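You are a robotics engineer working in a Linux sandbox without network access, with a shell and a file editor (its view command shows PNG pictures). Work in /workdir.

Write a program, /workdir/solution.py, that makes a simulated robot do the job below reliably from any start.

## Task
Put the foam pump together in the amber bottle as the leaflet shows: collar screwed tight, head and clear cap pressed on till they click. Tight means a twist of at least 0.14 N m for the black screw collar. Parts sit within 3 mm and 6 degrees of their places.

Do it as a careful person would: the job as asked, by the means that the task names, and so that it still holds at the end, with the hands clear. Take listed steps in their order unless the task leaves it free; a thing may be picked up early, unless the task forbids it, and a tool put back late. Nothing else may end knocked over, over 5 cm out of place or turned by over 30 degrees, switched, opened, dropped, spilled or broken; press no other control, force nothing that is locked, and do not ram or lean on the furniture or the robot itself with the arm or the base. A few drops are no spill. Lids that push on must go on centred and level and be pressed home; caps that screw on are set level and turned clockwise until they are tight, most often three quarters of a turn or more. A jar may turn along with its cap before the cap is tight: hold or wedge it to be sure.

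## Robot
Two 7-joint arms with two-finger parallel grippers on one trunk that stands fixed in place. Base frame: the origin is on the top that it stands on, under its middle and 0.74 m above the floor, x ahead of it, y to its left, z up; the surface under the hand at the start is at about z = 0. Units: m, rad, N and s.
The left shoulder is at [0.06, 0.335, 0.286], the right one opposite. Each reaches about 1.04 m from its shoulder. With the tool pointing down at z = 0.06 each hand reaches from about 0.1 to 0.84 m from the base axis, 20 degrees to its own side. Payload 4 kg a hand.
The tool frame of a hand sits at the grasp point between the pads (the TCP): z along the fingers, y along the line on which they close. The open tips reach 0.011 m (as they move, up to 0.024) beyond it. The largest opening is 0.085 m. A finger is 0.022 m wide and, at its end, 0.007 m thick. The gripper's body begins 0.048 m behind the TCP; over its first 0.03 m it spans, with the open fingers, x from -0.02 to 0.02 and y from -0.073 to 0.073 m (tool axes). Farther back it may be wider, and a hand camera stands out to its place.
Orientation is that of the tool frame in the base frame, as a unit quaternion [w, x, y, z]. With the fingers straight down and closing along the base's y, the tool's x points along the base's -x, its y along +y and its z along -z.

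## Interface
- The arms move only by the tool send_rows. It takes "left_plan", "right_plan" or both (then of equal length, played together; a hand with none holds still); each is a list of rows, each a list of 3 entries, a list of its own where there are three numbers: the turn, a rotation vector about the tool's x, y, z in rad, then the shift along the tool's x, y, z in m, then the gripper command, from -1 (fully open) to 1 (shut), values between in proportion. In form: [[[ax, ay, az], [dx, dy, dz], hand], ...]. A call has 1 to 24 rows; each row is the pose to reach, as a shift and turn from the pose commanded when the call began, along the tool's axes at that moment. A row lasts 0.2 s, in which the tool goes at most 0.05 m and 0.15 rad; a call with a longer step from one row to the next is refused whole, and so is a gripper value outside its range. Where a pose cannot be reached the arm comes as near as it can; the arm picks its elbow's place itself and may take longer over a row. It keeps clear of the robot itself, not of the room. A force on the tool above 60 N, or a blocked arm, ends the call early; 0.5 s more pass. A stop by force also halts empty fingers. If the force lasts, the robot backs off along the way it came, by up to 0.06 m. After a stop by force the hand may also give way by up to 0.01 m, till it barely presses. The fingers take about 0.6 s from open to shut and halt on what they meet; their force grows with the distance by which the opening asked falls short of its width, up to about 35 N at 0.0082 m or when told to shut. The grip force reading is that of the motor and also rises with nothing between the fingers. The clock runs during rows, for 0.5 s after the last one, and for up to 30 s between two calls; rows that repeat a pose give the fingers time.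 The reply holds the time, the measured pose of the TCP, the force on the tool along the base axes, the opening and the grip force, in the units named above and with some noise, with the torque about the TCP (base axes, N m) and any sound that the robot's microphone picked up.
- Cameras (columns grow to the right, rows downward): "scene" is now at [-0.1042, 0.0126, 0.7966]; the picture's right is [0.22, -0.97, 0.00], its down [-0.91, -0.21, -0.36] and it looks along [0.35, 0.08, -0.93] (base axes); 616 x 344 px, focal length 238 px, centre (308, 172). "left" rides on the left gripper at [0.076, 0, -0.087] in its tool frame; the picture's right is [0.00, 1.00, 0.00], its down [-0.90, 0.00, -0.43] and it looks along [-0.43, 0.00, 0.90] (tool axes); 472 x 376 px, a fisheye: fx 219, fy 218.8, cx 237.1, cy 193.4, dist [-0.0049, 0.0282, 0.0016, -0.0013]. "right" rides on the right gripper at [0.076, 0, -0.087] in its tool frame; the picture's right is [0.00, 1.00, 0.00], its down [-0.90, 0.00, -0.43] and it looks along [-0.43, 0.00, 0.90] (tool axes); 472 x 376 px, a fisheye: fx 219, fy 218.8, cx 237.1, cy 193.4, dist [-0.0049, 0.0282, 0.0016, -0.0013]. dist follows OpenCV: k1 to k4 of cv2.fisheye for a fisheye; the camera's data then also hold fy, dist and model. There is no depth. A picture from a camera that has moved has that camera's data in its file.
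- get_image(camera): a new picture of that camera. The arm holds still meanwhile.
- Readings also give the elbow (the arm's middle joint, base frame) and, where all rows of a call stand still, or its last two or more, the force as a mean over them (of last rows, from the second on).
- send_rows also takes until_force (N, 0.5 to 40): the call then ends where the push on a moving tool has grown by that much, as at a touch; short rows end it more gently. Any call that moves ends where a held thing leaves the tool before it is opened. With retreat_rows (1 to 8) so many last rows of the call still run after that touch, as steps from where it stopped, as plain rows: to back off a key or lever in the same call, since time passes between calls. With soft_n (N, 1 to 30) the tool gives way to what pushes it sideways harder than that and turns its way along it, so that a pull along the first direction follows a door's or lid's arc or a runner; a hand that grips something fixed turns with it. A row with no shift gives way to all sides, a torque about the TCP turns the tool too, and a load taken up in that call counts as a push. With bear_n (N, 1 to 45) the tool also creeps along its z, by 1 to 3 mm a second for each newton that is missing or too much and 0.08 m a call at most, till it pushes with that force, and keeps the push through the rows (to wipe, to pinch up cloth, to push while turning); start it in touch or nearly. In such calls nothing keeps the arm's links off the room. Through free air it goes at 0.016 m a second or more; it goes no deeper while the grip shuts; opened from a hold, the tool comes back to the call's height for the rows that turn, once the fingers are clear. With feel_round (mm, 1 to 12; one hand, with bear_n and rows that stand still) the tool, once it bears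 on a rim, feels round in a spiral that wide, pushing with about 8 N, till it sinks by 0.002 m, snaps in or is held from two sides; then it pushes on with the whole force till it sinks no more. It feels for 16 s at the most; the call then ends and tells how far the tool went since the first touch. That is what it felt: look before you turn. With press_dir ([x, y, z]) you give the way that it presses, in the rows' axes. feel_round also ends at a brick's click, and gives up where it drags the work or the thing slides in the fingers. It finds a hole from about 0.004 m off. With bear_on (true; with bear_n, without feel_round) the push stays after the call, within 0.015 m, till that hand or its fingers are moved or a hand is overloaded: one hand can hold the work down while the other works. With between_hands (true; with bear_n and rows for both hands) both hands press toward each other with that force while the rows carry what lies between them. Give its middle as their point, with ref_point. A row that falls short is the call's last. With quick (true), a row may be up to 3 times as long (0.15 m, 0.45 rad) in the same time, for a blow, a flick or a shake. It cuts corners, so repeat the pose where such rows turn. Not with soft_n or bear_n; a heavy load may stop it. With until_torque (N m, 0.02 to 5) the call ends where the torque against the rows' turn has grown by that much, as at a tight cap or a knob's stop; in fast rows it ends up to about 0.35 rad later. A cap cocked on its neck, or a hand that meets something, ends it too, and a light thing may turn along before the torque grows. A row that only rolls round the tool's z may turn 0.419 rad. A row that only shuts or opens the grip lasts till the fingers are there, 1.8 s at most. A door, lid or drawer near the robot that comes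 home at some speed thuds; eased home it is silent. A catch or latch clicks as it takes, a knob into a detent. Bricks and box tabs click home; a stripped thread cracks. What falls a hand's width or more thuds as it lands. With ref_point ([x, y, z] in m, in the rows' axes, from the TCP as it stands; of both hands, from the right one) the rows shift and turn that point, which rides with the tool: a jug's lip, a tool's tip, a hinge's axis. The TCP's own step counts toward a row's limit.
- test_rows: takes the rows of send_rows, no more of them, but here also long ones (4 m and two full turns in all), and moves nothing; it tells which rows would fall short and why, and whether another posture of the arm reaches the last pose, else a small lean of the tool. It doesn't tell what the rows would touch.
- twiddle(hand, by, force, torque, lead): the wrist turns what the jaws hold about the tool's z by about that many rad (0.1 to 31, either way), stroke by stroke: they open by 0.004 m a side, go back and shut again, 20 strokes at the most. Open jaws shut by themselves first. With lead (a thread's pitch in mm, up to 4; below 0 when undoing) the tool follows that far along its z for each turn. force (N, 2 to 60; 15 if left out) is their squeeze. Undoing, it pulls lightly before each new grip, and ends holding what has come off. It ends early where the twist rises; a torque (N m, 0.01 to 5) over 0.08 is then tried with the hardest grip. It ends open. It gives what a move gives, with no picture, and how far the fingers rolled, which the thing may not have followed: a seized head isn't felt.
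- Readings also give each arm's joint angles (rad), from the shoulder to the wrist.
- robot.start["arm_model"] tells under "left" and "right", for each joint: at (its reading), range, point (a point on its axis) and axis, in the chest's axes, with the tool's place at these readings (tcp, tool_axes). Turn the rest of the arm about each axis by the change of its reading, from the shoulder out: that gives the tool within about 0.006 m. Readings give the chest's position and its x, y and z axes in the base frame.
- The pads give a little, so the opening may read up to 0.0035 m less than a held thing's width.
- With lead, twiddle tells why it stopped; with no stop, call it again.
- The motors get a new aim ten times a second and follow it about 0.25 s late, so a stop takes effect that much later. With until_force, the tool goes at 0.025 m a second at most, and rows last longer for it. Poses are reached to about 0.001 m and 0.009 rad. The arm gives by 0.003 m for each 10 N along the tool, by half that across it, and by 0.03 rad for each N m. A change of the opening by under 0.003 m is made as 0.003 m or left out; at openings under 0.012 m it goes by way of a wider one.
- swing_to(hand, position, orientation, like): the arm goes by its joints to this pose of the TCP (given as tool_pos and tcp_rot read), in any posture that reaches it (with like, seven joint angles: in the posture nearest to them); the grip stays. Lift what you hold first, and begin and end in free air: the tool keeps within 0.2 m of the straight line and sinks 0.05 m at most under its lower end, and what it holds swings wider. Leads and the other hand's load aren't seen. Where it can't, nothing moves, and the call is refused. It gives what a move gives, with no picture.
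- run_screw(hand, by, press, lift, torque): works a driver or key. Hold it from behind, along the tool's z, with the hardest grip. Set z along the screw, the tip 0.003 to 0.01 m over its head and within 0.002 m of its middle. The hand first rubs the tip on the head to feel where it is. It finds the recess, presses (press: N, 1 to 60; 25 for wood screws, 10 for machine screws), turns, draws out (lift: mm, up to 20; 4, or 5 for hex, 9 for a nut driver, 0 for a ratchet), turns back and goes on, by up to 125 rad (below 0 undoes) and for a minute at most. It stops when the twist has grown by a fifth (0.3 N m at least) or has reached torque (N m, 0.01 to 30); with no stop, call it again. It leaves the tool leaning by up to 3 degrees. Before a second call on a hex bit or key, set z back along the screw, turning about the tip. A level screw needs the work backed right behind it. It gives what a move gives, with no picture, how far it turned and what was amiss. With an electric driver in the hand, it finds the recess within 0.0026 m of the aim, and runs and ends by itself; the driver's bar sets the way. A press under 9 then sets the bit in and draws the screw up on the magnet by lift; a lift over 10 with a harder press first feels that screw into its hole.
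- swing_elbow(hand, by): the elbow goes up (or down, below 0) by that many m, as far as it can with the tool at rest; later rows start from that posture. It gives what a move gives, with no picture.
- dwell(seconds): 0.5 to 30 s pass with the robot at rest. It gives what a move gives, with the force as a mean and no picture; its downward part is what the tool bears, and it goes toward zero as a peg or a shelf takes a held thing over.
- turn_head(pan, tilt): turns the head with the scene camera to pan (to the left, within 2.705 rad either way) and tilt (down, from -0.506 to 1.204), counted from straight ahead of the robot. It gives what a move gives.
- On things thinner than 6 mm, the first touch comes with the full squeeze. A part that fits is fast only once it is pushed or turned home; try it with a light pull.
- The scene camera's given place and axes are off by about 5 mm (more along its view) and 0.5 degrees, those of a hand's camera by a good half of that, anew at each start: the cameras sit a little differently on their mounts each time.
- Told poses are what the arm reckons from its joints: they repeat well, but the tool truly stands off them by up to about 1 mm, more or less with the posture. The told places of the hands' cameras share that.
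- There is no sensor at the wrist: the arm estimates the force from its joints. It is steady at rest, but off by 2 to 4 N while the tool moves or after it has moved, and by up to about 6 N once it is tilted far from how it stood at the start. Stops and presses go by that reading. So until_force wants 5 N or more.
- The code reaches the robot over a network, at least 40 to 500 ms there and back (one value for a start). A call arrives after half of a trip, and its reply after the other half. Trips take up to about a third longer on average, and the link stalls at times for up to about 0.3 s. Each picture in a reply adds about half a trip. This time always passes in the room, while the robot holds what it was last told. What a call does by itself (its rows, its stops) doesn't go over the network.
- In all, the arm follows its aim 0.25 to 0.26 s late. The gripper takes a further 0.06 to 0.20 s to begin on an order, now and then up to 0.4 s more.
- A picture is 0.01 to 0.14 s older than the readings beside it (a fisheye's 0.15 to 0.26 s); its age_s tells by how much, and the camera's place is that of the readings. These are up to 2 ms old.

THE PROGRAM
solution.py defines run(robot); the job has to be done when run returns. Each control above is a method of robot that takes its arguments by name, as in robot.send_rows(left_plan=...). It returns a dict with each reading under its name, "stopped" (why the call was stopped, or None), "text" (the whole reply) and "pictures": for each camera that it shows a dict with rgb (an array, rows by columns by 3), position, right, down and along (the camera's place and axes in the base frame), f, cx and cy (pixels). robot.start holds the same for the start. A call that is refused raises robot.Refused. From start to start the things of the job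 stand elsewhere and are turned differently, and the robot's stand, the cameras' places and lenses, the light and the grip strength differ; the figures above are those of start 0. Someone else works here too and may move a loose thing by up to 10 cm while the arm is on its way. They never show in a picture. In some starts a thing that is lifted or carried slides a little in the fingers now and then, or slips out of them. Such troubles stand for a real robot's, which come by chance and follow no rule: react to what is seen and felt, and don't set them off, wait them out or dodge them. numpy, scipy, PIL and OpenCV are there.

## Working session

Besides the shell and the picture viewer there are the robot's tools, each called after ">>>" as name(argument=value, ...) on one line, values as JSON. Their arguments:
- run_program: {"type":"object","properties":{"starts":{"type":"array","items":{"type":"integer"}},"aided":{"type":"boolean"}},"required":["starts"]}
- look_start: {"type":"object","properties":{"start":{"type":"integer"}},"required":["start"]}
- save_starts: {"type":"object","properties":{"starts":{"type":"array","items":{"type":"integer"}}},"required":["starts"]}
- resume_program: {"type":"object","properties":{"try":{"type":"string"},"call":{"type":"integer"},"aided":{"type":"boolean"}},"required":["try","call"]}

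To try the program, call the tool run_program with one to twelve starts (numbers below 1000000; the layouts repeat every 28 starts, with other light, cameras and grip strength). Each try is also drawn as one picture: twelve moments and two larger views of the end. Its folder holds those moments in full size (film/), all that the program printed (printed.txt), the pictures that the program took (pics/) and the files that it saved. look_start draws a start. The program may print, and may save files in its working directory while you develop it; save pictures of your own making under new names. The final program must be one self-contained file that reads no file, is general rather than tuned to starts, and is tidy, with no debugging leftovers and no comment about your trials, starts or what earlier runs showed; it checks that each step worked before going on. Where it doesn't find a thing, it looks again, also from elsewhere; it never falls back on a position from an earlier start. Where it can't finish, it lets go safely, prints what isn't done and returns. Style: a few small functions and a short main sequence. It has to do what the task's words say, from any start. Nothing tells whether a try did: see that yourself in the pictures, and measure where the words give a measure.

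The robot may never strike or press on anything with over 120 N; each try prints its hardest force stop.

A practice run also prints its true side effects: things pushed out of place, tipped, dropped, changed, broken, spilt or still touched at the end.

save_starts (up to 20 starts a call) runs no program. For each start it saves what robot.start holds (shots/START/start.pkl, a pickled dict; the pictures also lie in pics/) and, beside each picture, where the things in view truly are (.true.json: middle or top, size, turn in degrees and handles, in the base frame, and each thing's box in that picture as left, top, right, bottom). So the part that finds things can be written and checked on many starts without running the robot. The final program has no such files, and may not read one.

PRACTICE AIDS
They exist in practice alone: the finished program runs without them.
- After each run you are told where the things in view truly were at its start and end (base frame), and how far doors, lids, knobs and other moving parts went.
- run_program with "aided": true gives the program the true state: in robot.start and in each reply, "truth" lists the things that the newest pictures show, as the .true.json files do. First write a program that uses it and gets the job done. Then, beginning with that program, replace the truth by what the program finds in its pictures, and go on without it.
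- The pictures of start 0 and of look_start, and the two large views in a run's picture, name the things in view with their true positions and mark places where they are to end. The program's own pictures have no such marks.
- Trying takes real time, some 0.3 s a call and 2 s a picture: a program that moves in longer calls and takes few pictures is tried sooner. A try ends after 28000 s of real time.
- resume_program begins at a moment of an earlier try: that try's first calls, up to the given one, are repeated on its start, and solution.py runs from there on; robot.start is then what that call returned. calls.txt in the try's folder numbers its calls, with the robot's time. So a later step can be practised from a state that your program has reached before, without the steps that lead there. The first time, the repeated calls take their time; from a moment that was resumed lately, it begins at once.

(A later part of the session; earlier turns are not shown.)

View /tmp/m.png

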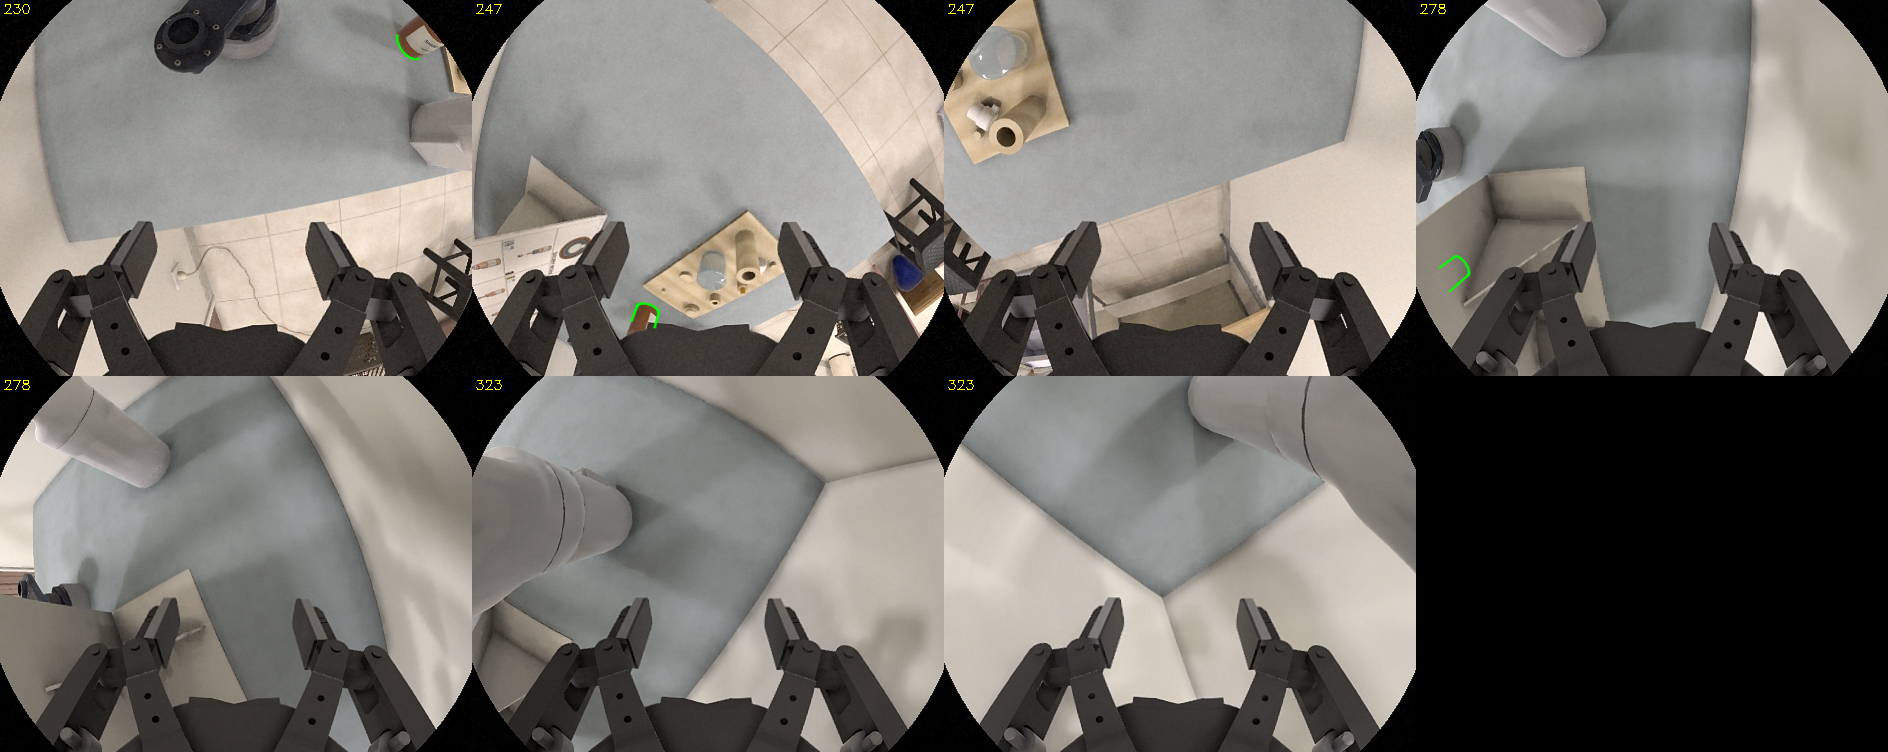

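```bash
cd /workdir && wc -l src/* && ls dev runs | head -120
```

```text
  136 src/a_geom.py
  239 src/b_arm.py
  106 src/c_parts.py
  299 src/d_vision.py
   81 src/e_plan.py
  252 src/f_bench.py
  264 src/g_watch.py
  256 src/h_task.py
 1633 total
dev:
aid.py
aid0.py
base0.py
build.sh
calib.py
calib0.pkl
calib1.pkl
cam.py
draw.py
dry.py
ds.py
exp1.py
exp10.py
exp11.py
exp12.py
exp13.py
exp14.py
exp15.py
exp16.py
exp17.py
exp18.py
exp19.py
exp2.py
exp3.py
exp4.py
exp5.py
exp6.py
exp7.py
exp8.py
exp9.py
found
holdtest.py
hook.py
kin0.py
mock0.py
mont.py
par.sh
plan0.py
plantest.py
rep.py
resume.py
resume.txt
show.sh
sub.py
t.py
t2.py
t24.pkl
t3.py
tdims.py
tparts.py
truth.py
tscene.py
util0.py
vis.py

runs:
003_start5
004_start0
005_start0
006_start24
007_start24
008_start24
009_start24
010_start24
011_start24
012_start24
013_start24
014_start24
015_start24
016_start24
017_start24
018_start24
019_start24
020_start24
021_start24
022_start24
023_start24
024_start24
025_start24
026_start24
027_start10
027_start19
027_start26
027_start4
028_start24
029_start24
030_start1
030_start13
030_start21
030_start27
031_start24
032_start24
033_start24
034_start19
034_start26
035_start0
035_start26
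036_start0
036_start3
037_start24
038_start24
039_start24
040_start0
040_start4
041_start1
041_start10
041_start11
041_start12
041_start13
041_start2
041_start3
041_start5
041_start6
041_start7
041_start8
041_start9
042_start10
042_start12
042_start14
```

```bash
cd /workdir && cat src/a_geom.py src/b_arm.py src/c_parts.py
```

```text
"""Put the foam pump together in the amber bottle.

Every part is found in the pictures by fitting its shape, taken with a grasp that both its present
place and the bottle allow, felt into its seat and checked there before the next one is fetched.
"""
import itertools
from contextlib import suppress
from dataclasses import dataclass, replace

import cv2
import numpy as np
from scipy.spatial.distance import cdist
from scipy.spatial.transform import Rotation

MM = 0.001
X, Y, Z = np.eye(3)
TOOL_DOWN = np.diag([-1.0, 1, -1, 1])
inv, norm = np.linalg.inv, np.linalg.norm
random = np.random.default_rng(0)


class Trouble(Exception):
    """A step did not go as planned."""


def require(condition, complaint):
    if not condition:
        raise Trouble(complaint)


# ---------------------------------------------------------------- poses and solids

def unit(v):
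    return v / norm(v, axis=-1, keepdims=True)


def around(count):
    return np.arange(count) * 2 * np.pi / count


def heading(angle):
    return np.stack([np.cos(angle), np.sin(angle), 0 * angle], -1)


def pose(position=(0, 0, 0), axes=np.eye(3)):
    out = np.zeros(np.broadcast_shapes(np.shape(position)[:-1], np.shape(axes)[:-2]) + (4, 4))
    out[..., :3, :3], out[..., :3, 3], out[..., 3, 3] = axes, position, 1
    return out


def spin(axis, angle):
    cross, angle = np.cross(np.eye(3), axis), np.asarray(angle, float)[..., None, None]
    return np.eye(3) + np.sin(angle) * cross + (1 - np.cos(angle)) * (cross @ cross)


def turn(axis, angle):
    return pose(axes=spin(axis, angle))


def lifted(frame, height):
    return pose(np.multiply.outer(height, Z)) @ frame


def carry(frame, points):
    """Points, or balls (x, y, z, radius), taken out of a frame or of a stack of frames."""
    xyz = points[:, :3] @ np.swapaxes(frame[..., :3, :3], -1, -2) + frame[..., None, :3, 3]
    return np.concatenate([xyz, np.broadcast_to(points[:, 3:], xyz.shape[:-1] + (points.shape[1] - 3,))], -1)


def rod(start, end, radius):
    along = np.subtract(end, start, dtype=float)
    side = unit(np.cross(along, X if abs(along[0]) < 0.9 * norm(along) else Y))
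    axes = np.column_stack([np.cross(side, unit(along)), side, unit(along)])
    return pose(start + along / 2, axes), np.array([radius, np.inf, norm(along) / 2])


def block(frame, size):
    return frame, np.array(size) / 2


def lathed(*sections, at=(0, 0)):
    """Rods on one upright axis from (bottom, top, diameter) in millimetres."""
    return [rod(MM * np.r_[at, low], MM * np.r_[at, high], MM * width / 2) for low, high, width in sections]


def moved(frame, solids):
    return [(frame @ own, half) for own, half in solids]


def distance(points, solids):
    """Signed distance from each point to the nearest of the solids."""
    flat, best = np.ascontiguousarray(points.reshape(-1, 3).T), np.ones(points.shape[:-1]).ravel()
    for frame, half in solids:
        x, y, z = np.abs(frame[:3, :3].T @ flat - (frame[:3, 3] @ frame[:3, :3])[:, None])
        x, y, z = (np.sqrt(x * x + y * y) - half[0], -1.0, z - half[2]) if np.isinf(half[1]) else (x - half[0], y - half[1], z - half[2])
        outside = np.sqrt(np.maximum(x, 0) ** 2 + np.maximum(y, 0) ** 2 + np.maximum(z, 0) ** 2)
        best = np.minimum(best, np.where(outside > 0, outside, np.maximum(np.maximum(x, y), z)))
    return best.reshape(points.shape[:-1])


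def first_hit(origin, rays, solids):
    """How far each ray runs before it meets one of the solids."""
    best = np.full(len(rays), 9.0)
    for frame, half in solids:
        start, way = (origin - frame[:3, 3]) @ frame[:3, :3], rays @ frame[:3, :3] + 1e-9
        middle, spread = -start / way, np.abs(half / way)
        if np.isinf(half[1]):
            across = (way[:, :2] ** 2).sum(1, keepdims=True)
            middle[:, :2] = -way[:, :2] @ start[:2, None] / across
            square = middle[:, :1] ** 2 - (start[:2] @ start[:2] - half[0] ** 2) / across
            spread[:, :2] = np.sign(square) * np.sqrt(np.abs(square))
        near, far = (middle - spread).max(1), (middle + spread).min(1)
        best = np.where((near < far) & (near > 0), np.minimum(best, near), best)
    return best


def gap(balls, solids):
    return (distance(balls[..., :3], solids) - balls[..., 3]).min(-1)


def apart(balls, others):
    a, b = balls[..., :3], others[..., :3]
    square = (a * a).sum(-1)[..., None] + (b * b).sum(-1)[..., None, :] - 2 * a @ np.swapaxes(b, -1, -2)
    return (np.sqrt(np.abs(square)) - balls[..., 3:] - others[..., None, :, 3]).min((-1, -2))


def nearby(solids, point, reach):
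    return [solid for solid in solids if distance(point, [solid]) < reach]


def balls_of(solids):
    """A chain of balls along each rod, wide enough to cover it."""
    chains = [carry(frame, np.array([[0, 0, z, half[0]] for z in np.linspace(-half[2], half[2], 2 + int(half[2] / 0.01))]))
              for frame, half in solids]
    return np.vstack(chains + [np.zeros((0, 4))])


# ---------------------------------------------------------------- the robot

OPEN = 0.085
TOUCH = 6.0
CAMERA_PLACE = np.array([0.076, 0, -0.087])
JOINT_WEIGHTS = np.array([1, 1.3, 1, 1, 0.7, 0.8, 0.3])
TABLE = [block(pose([0, 0, -0.5]), [4, 4, 1])]
MAST = [rod([0, 0, 0], [0, 0, 0.09], 0.052), block(pose([-0.018, 0, 0.095]), [0.182, 0.056, 0.022]),
        rod([-0.02, 0, 0.1], [-0.16, 0, 0.75], 0.028), rod([-0.125, 0, 0.74], [-0.125, 0, 0.9], 0.075),
        block(pose([-0.6, 0, 0.5]), [1, 0.02, 1])]      # no arm reaches round behind it
ARM_BASES = [rod([0.06, y, 0], [0.06, y, 0.24], 0.06) for y in (-0.335, 0.335)]      # with the room the robot leaves round them


def tip_reach(width):
    """How far the finger tips stand beyond the tool point at this opening."""
    return np.sqrt(0.057 ** 2 - (width / 2 - 0.005) ** 2) - 0.0325


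def hand_balls(width):
    tip, face, share = tip_reach(width), width / 2, width / OPEN
    root, knuckle = np.array([face + 0.021, tip - 0.052]), np.array([0.051 + 0.012 * share, -0.068 - 0.02 * share])
    side = [(x, face + 0.007, tip - z, 0.007) for x in (-0.005, 0.005) for z in (0.012, 0.022, 0.032)]
    side += [(x, face + 0.0035, tip - 0.0035, 0.004) for x in (-0.008, 0.008)]
    side += [(x, face + 0.012, tip - 0.045, 0.012) for x in (-0.006, 0.006)]
    side += [(x, *(root + s * (knuckle - root)), 0.013) for x in (-0.007, 0.007) for s in (0, 0.5, 1)]
    side += [(x, face / 2 + 0.013, -0.042 - 0.012 * share, 0.011) for x in (-0.008, 0.008)]
    side += [(0, 0.02, -0.069, 0.021), (0, 0.012, -0.098, 0.032), (0.058, 0.026, -0.158, 0.027)]
    body = [(0, 0, -z, 0.041) for z in (0.12, 0.16, 0.2)] + [(0.082, 0, -0.103, 0.022), (-0.042, 0, -0.107, 0.025)]
    return np.vstack([side, np.multiply(side, [1, -1, 1, 1]), body])


def fingers(width):
    """The finger ends as blocks."""
    return [block(pose([0, side * (width + thick) / 2, tip_reach(width) - back - 0.0185]), [0.022, thick, 0.037])
            for side in (-1, 1) for thick, back in ((0.007, 0), (0.014, 0.006))]


def hand_points(width):
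    """The hand's balls together with the sharp borders of its pads."""
    tip, face = tip_reach(width), width / 2
    pad = [(x, face + y, tip, 0) for x in np.linspace(-0.011, 0.011, 5) for y in (0, 0.007)]
    pad += [(x, face, tip - z, 0) for x in (-0.011, 0.011) for z in np.linspace(0.004, 0.028, 7)]
    return np.vstack([hand_balls(width), pad, np.multiply(pad, [1, -1, 1, 1])])


class Chain:
    """Kinematics of one arm, for many postures at once."""

    def __init__(self, start, side):
        model = start["arm_model"][side]
        frame, self.points, self.axes = pose(start["chest position"]), [], []
        for point, axis, angle in zip(np.array(model["point"]), unit(np.array(model["axis"])), model["at"]):
            self.points.append(carry(frame, point[None])[0])
            self.axes.append(frame[:3, :3] @ axis)
            frame = frame @ pose(point) @ turn(axis, -angle) @ pose(-point)
        self.tool = frame @ pose(model["tcp"], Rotation.from_matrix(np.transpose(model["tool_axes"])).as_matrix())
        self.low, self.high = np.transpose(model["range"])

    def forward(self, q):
        """Tool poses, joint places and joint axes."""
        axes, origin, joints, pivots = np.eye(3)[None], np.zeros((len(q), 3)), [], []
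        for point, axis, angle in zip(self.points, self.axes, q.T):
            joints.append(axes @ point + origin)
            axes = axes @ spin(axis, angle)
            pivots.append(axes @ axis)
            origin = joints[-1] - axes @ point
        return pose(origin, axes) @ self.tool, np.stack(joints, 1), np.stack(pivots, 1)

    def follow(self, q, target):
        """Bring each posture to the tool pose; also tell which of them get there."""
        for _ in range(5):
            tool, joints, pivots = self.forward(q)
            twist = Rotation.from_matrix(target[:3, :3] @ np.swapaxes(tool[:, :3, :3], 1, 2)).as_rotvec()
            miss = np.hstack([target[:3, 3] - tool[:, :3, 3], 0.3 * twist])
            if np.abs(miss).max() < 1e-4:
                break
            rates = np.concatenate([np.cross(pivots, tool[:, None, :3, 3] - joints), 0.3 * pivots], 2)
            step = rates @ np.linalg.solve(np.swapaxes(rates, 1, 2) @ rates + 1e-5 * np.eye(6), miss[..., None])
            q = q + np.clip(step[..., 0], -0.4, 0.4)
        return q, norm(miss, axis=1) < 5e-4

    def slack(self, q):
        return np.minimum(q - self.low, self.high - q).min(-1)

    def within(self, q):
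        return np.clip(q, self.low + 0.2, self.high - 0.2)

    def postures(self, target):
        """Postures that put the tool at the pose, with the elbow swung out in steps."""
        shoulder = self.points[1]
        upper, fore, hand = np.diff([shoulder[2], self.points[3][2], self.points[5][2], self.tool[2, 3]])
        wrist = target[:3, 3] - hand * target[:3, 2] - shoulder
        cosine = (wrist @ wrist - upper ** 2 - fore ** 2) / (2 * upper * fore)
        if not -0.86 < cosine < 0.99:
            return np.zeros((0, 7))
        bend, line = np.arccos(cosine), unit(wrist)
        lean = np.arctan2(fore * np.sin(bend), upper + fore * cosine)
        hinge = spin(line, np.linspace(-1.35, 1.35, 19)) @ unit(np.cross(Z, line))
        along = np.cos(lean) * line + np.sin(lean) * np.cross(line, hinge)
        first = np.stack([np.cross(hinge, along), hinge, along], 2)
        last = np.swapaxes(first @ spin(Y, bend), 1, 2) @ target[:3, :3] @ self.tool[:3, :3].T
        ends = [(e, e * [1, -1, 1] + [np.pi, 0, np.pi]) for e in map(euler_angles, (first, last))]
        q = np.vstack([np.column_stack([a, np.full(len(a), bend), b]) for a, b in itertools.product(*ends)])
        q, there = self.follow(q * np.sign(np.sum(self.axes, 1)), target)
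        q = (q + np.pi) % (2 * np.pi) - np.pi
        return q[there & (self.slack(q) > 0.12)]


def euler_angles(axes):
    """Turns about z, y and z that give these axes."""
    return np.column_stack([np.arctan2(axes[:, 1, 2], axes[:, 0, 2]), np.arccos(np.clip(axes[:, 2, 2], -1, 1)),
                            np.arctan2(axes[:, 2, 1], -axes[:, 2, 0])])


def link_balls(tool, joints):
    """Balls along the upper arm (the first ten, from the shoulder on), the forearm and the wrist."""
    links = [(joints[:, 1], joints[:, 3], np.linspace(0, 1, 10)), (joints[:, 3], joints[:, 5], np.linspace(0.14, 1, 7)),
             (joints[:, 5], tool[:, :3, 3], (0.12, 0.24))]
    centres = np.stack([a + s * (b - a) for a, b, steps in links for s in steps], 1)
    radii = MM * np.array([60, 52, 49, 48, 48, 48, 48, 50, 54, 60, 51, 47, 44, 43, 44, 48, 51, 47, 43])
    return np.dstack([centres, np.broadcast_to(radii, centres.shape[:2])])


def route(chain, start, goal, clearance, margin, rounds=60):
    """Postures to pass between two postures, from two random trees that grow until they meet."""
    ends = np.array([start, goal])
    room = clearance(ends) - 0.002

    def free_share(a, b, count):
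        q = np.linspace(a, b, count + 1)[1:].reshape(-1, 7)
        need = np.minimum(margin, (room + 0.03 * norm(q[:, None, :6] - ends[:, :6], axis=2)).min(1))
        return np.cumprod((clearance(q) >= need).reshape(count, -1), 0).mean(0)

    def joined(a, b):
        return all(free_share(a, b, 1 + int(np.abs(b - a).max() / step))[0] == 1 for step in (0.3, 0.04))

    trees, tried = [[[start]], [[goal]]], np.zeros((1, 1))
    for _ in range(rounds):
        tips = [np.array([path[-1] for path in tree]) for tree in trees]
        tried = np.pad(tried, [(0, len(own) - size) for own, size in zip(tips, tried.shape)])
        spans = cdist(*(own * JOINT_WEIGHTS for own in tips)) + tried
        for i, j in zip(*np.unravel_index(np.argsort(spans, None)[:6], spans.shape)):
            tried[i] += 0.1
            tried[:, j] += 0.1
            if joined(tips[0][i], tips[1][j]):
                path, short = trees[0][i] + trees[1][j][::-1], [0]
                while short[-1] < len(path) - 1:
                    short.append(next(k for k in range(len(path) - 1, 0, -1) if k == short[-1] + 1 or joined(path[short[-1]], path[k])))
                return [path[k] for k in short[1:]]
        for tree, own, others in zip(trees, tips, tips[::-1]):
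            aims = np.vstack([random.choice(own, 12), random.choice(others, 12)]) + 0.8 * random.standard_normal((24, 7))
            nearest = cdist(aims * JOINT_WEIGHTS, own * JOINT_WEIGHTS).argmin(1)
            steps = 0.7 * unit(chain.within(aims) - own[nearest])
            shares = free_share(own[nearest], chain.within(own[nearest] + steps), 10)
            tree += [tree[i] + [own[i] + share * (chain.within(own[i] + step) - own[i])]
                     for i, step, share in zip(nearest, steps, shares) if share > 0.25]
    return None


class Arm:
    """One arm: its readings, the pose it was last told and its basic moves."""

    def __init__(self, robot, side, clues):
        self.robot, self.side, self.chain, self.clues = robot, side, Chain(robot.start, side), clues
        self.part, self.grasp, self.opening, self.clicked = None, None, OPEN, False
        self.shunned = []      # postures to which no way was found
        self.read(robot.start)

    def read(self, reply, aim=None):
        self.q = np.array(reply[self.side + "_joint angles"])
        axes = Rotation.from_quat(np.roll(reply[self.side + "_tcp_rot"], -1)).as_matrix()
        self.tool = pose(reply[self.side + "_tool_pos"], axes)
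        self.width, self.force = reply[self.side + "_grip_width"], np.array(reply[self.side + "_contact_force"])
        self.aim = self.tool if aim is None else aim
        self.reply, self.clicked = reply, self.clicked or "snap" in str(reply.get("heard"))
        if self.part and not self.holding():
            self.clues[self.part], self.part = self.tool[:3, 3], None
            raise Trouble("it slipped out of the fingers")

    def holding(self):
        return self.reply[self.side + "_grasp_force"] > 1.5 and self.width > self.opening

    def balls(self, loaded=True):
        tool, joints, _ = self.chain.forward(self.q[None])
        return np.vstack([link_balls(tool, joints)[0], carry(self.tool, self.hand(loaded))])

    def hand(self, loaded=True):
        load = moved(inv(self.grasp.tool), self.part.solids) if self.part and loaded else []
        return np.vstack([hand_balls(self.width), balls_of(load)])

    def clearance(self, q, solids, other, hand):
        """Least distance in each posture to the things and to the robot itself; a sagging elbow counts as lack of room."""
        tool, joints, _ = self.chain.forward(q)
        links, hands = link_balls(tool, joints), carry(tool, hand)
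        outer = np.concatenate([links[:, 10:], hands], 1)
        line = unit(joints[:, 5] - joints[:, 1])
        upright = (unit(np.cross(line, joints[:, 3] - joints[:, 1])) * unit(np.cross(line, Z))).sum(1)
        return np.min([gap(links[:, 2:], MAST) - 0.012, gap(outer, ARM_BASES), apart(outer[:, 5:], links[:, :4]) - 0.032,
                       apart(np.concatenate([links, hands], 1), other) - 0.017, gap(hands, solids + MAST),
                       gap(links[:, 2:4], solids) + 0.022, gap(links[:, 4:], solids), 0.3 * (upright - 0.15), 0.7 - tool[:, 2, 3]], 0)

    def swing(self, q, halvings=3):
        """Go by the joints, in halves where the tool would stray far from the straight line; tell whether that worked."""
        tools = self.chain.forward(np.linspace(self.q, q, 15))[0]
        line = tools[:, :3, 3]
        if norm(line - np.linspace(line[0], line[-1], 15), axis=1).max() < 0.1 and line[:, 2].min() > line[[0, -1], 2].min() - 0.03:
            quaternion = np.roll(Rotation.from_matrix(tools[-1, :3, :3]).as_quat(), 1)
            with suppress(self.robot.Refused):
                reply = self.robot.swing_to(hand=self.side, position=line[-1].tolist(), orientation=quaternion.tolist(), like=q.tolist())
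                self.read(reply, None if reply["stopped"] else tools[-1])
                require(not reply["stopped"], f"the {self.side} arm was stopped: {reply['stopped']}")
                return np.abs(self.q - q).max() < 0.15
        return halvings > 0 and self.swing((self.q + q) / 2, halvings - 1) and self.swing(q, halvings - 1)

    def move(self, target, step=0.02, touch=None):
        """Go straight to a pose; with touch, only until the push has grown by so much. Tell whether it got there."""
        start, change = self.aim, inv(self.aim) @ target
        twist, way = Rotation.from_matrix(change[:3, :3]).as_rotvec(), change[:3, 3]
        count = int(np.clip(max(norm(way) / step, norm(twist) / 0.1) + 1, 1, 24))
        grip = float(np.clip(1 - 2 * self.opening / OPEN, -1, 1))
        rows = [[(twist * s).tolist(), (way * s).tolist(), grip] for s in np.arange(1, count + 1) / count]
        reply = self.robot.send_rows(**{self.side + "_plan": rows}, **({"until_force": touch} if touch else {}))
        self.read(reply, target)
        if reply["stopped"]:
            share = np.clip((inv(start) @ self.tool)[:3, 3] @ way / (way @ way + 1e-12), 0, 1)
            self.aim = start @ pose(share * way, Rotation.from_rotvec(share * twist).as_matrix())
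        if norm(self.aim[:3, 3] - self.tool[:3, 3]) > 0.0035 + norm(self.force) / 1500:
            self.aim = self.tool
        return self.aim is target

    def ease(self, target):
        """Go slowly to a pose unless something is in the way; a single stop may be only the force reading's drift."""
        return self.move(target, 0.004, TOUCH) or self.move(target, 0.004, TOUCH)

    def grip(self, opening):
        self.opening = float(np.clip(opening, 0, OPEN))
        self.move(self.aim)


# ---------------------------------------------------------------- the things of the job

@dataclass(eq=False)
class Band:
    """A stretch of an axis in a part that may be gripped, the width there and by how much less the fingers are closed."""
    low: float
    high: float
    width: float
    squeeze: float
    frame: np.ndarray         # has that axis as its z
    azimuths: list            # round it, if not all will do


@dataclass(eq=False)
class Thing:
    """Shape and handling data; a thing's frame is at its foot, with z up as it sits in the bottle."""
    name: str
    colour: str
    solids: list
    holes: list = ()          # mouths of its bores, which show as edges
    bands: list = ()
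    seat: float = 0.0         # height of its foot when it rests in its place
    proud: float = 0.0        # how far above its seat it stands before it is screwed or pressed home
    drop: float = 0.0         # how far above its seat it may be let go
    rest: float = 90.0        # tilt of its axis in degrees when it lies on its side

    def __post_init__(self):
        sizes = [np.where(np.isinf(half), half[0], half) for _, half in self.solids]
        self.height, self.size = top_of(self.solids), np.max(sizes)
        self.middle = np.average([frame[:3, 3] for frame, _ in self.solids], 0, np.prod(sizes, 1))
        self.skin = np.vstack([carry(frame, skin_of(half)) for frame, half in self.solids])


def skin_of(half):
    """Points all over a rod's side, or a block's corners."""
    if np.isfinite(half[1]):
        return np.array(list(itertools.product((-1, 1), repeat=3))) * half
    return np.vstack([heading(around(16)) * half[0] + z * Z for z in np.linspace(-half[2], half[2], 2 + int(half[2] / 0.005))])


def top_of(solids):
    return max(frame[2, 3] + half[2] for frame, half in solids if frame[2, 2] > 0.5)


def band(low, high, width, squeeze=3, frame=np.eye(4), azimuths=()):
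    return Band(MM * low, MM * high, MM * width, MM * squeeze, frame, np.radians(azimuths))


def mouths(*rows, at=(0, 0)):
    return lathed(*[(height - 0.01, height + 0.01, width) for height, width in rows], at=at)


SPOUT = block(pose([0.0095, 0, 0.0243]), [0.018, 0.01, 0.008])
OVER_SPOUT = band(19, 29, 30.5, 9, pose(0.0033 * X), [side + turned for side in (90, -90) for turned in range(-30, 31, 10)])
END_TO_END = band(-8, 8, 30, 4, pose(0.015 * Z) @ turn(X, np.pi / 2), [0, 180])
WALL = band(7, 10, 10, 1.7, azimuths=range(0, 360, 30))      # the finger inside the ring wedges in a harder or a skewed grip
BOTTLE = Thing("amber bottle", "amber", lathed((0, 85, 55.5), (96.5, 113, 40)))
SEAL = Thing("neck seal", "red", lathed((0, 6, 34), (6, 9, 40)), mouths((9, 28.5)), [WALL], 0.107, drop=0.002)
BARREL = Thing("pump barrel", "white", lathed((0, 54, 5.5), (54, 80.5, 16), (80.5, 118, 28), (106, 109.3, 39)), mouths((118, 23)),
               [band(106, 109.5, 39, 5), band(109.5, 118, 28.5), band(88, 106, 28)], 0.010, drop=0.012, rest=81)
SPRING = Thing("pump spring", "glitter", lathed((0, 52, 10)), [], [band(20, 52, 10)], 0.066, drop=0.022)
PISTON = Thing("teal piston", "teal", lathed((0, 13, 22), (13, 52, 12.8)), mouths((52, 10.5)), [band(14, 52, 13.5), band(2, 13, 22)], 0.108, rest=96)
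COLLAR = Thing("black screw collar", "black", lathed((0, 27.5, 47.3), (27.5, 32, 43), (32, 37, 22)), mouths((37, 14.3)),
               [band(4, 27, 46.7, 7)], 0.101, proud=0.0065)
GAUZE = Thing("yellow gauze insert", "yellow", lathed((0, 20, 9)), mouths((0, 6.2), (20, 6.2)), [band(0, 20, 9)], 0.150, drop=0.003)
HEAD = Thing("white pump head", "white", lathed((0, 14, 20.7), (14, 30, 24)) + [SPOUT], mouths((0, 15)),
             [band(14, 30, 24), band(0, 14, 20.5), OVER_SPOUT, END_TO_END], 0.146, proud=0.005)
CAP = Thing("clear dust cap", "clear", lathed((0, 53, 47)), [], [band(20, 53, 46.3)], 0.1295, proud=0.001)
SHOULDER = lathed((85, 96.5, 50))
BOTTLE_HOLDS = [pose(height * Z) @ turn(Y, tilt) @ TOOL_DOWN @ turn(Z, roll) @ pose(-0.009 * Z)      # between the table and a hand at the collar
                for height, tilt, roll in ((0.044, 1.33, 0), (0.035, 1.25, 0), (0.037, 1.0, np.pi))]
PARTS = [SEAL, BARREL, SPRING, PISTON, COLLAR, GAUZE, HEAD, CAP]

STATIONS = {SEAL: (-105, -40, 21), SPRING: (-35, -40, 9), GAUZE: (35, -40, 21), HEAD: (105, -40, 9),
            PISTON: (-105, 40, 9), COLLAR: (-35, 40, 9), CAP: (35, 40, 9), BARREL: (105, 40, 13)}
PEGS = {SEAL: [(9, 21, 32), (21, 26.5, 25)], SPRING: [(9, 27, 22)], GAUZE: [(9, 27, 19.5)], HEAD: [(9, 18, 11.5)],
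        PISTON: [(9, 17, 8)], COLLAR: [(9, 17, 25)], CAP: [(9, 16, 35.5)], BARREL: [(9, 93, 32)]}
BOARD = Thing("pump drying board", "wood", [block(pose([0, 0, 0.0045]), [0.28, 0.15, 0.009])]
              + [solid for part, peg in PEGS.items() for solid in lathed(*peg, at=STATIONS[part][:2])])
LEAFLET = Thing("leaflet", "paper", [block(pose([0, -0.095, 0]) @ turn(X, -0.51) @ pose([0, 0.001, 0.152]), [0.421, 0.002, 0.304])])
EASEL = [(frame, half + 0.015) for frame, half in      # the leaflet on its prop, with room to spare
         LEAFLET.solids + [block(pose([0, 0.03, 0.06]), [0.42, 0.13, 0.12]), block(pose([0, 0.04, 0.1]), [0.42, 0.075, 0.2])]]
TOP = Thing("table", "table", [block(pose([0, 0, -0.02]), [0.8, 1.22, 0.04])])
PADS = Thing("open finger pads", "mixed", [block(pose([0, side * y, -0.008]), [0.0217, thick, 0.037])
                                           for side in (-1, 1) for y, thick in ((0.04325, 0.0015), (0.0465, 0.005))])

# Ranges of red over green, blue over green and brightness, as logarithms and counted from the table's.
COLOURS = {"table": [(-0.02, 0.02), (-0.03, 0.03), (-0.6, 0.4)], "wood": [(0.13, 0.21), (-0.35, -0.17), (-0.6, 0.35)],
           "paper": [(0.06, 0.13), (-0.1, -0.03), (0.05, 0.7)], "white": [(0.055, 0.1), (-0.08, -0.02), (-0.3, 0.7)],
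           "amber": [(0.27, 0.6), (-0.6, -0.05), (-1.2, -0.2)], "red": [(0.5, 1.2), (-0.5, -0.1), (-0.8, 0.4)],
           "teal": [(-1.0, -0.15), (-0.2, 0.1), (-1.3, 0.2)], "black": [(-0.05, 0.2), (-0.2, 0.1), (-3, -0.7)],
           "yellow": [(0.12, 0.45), (-1.5, -0.42), (-1.0, 0.6)], "clear": [(-0.07, -0.025), (0.045, 0.12), (-0.6, 0.5)]}


def lowest(part, axes):
    """Height of a part's lowest point over its frame's origin when it is turned like that."""
    ups = [(axes @ frame[:3, 2:], half) for frame, half in part.solids]
    return np.min([up[..., 2, 1] - np.abs(up[..., 2, 0]) * half[2] - np.sqrt(np.abs(1 - up[..., 2, 0] ** 2)) * half[0] for up, half in ups], 0)


def lying(part):
    """A part's pose when it rests on its side at the origin with its top toward x."""
    frame = turn(Y, np.radians(part.rest))
    return pose(-frame[:3, 2] * part.height / 2 * [1, 1, 0] - lowest(part, (frame @ turn(Z, np.pi / 2))[:3, :3]) * Z) @ frame
```

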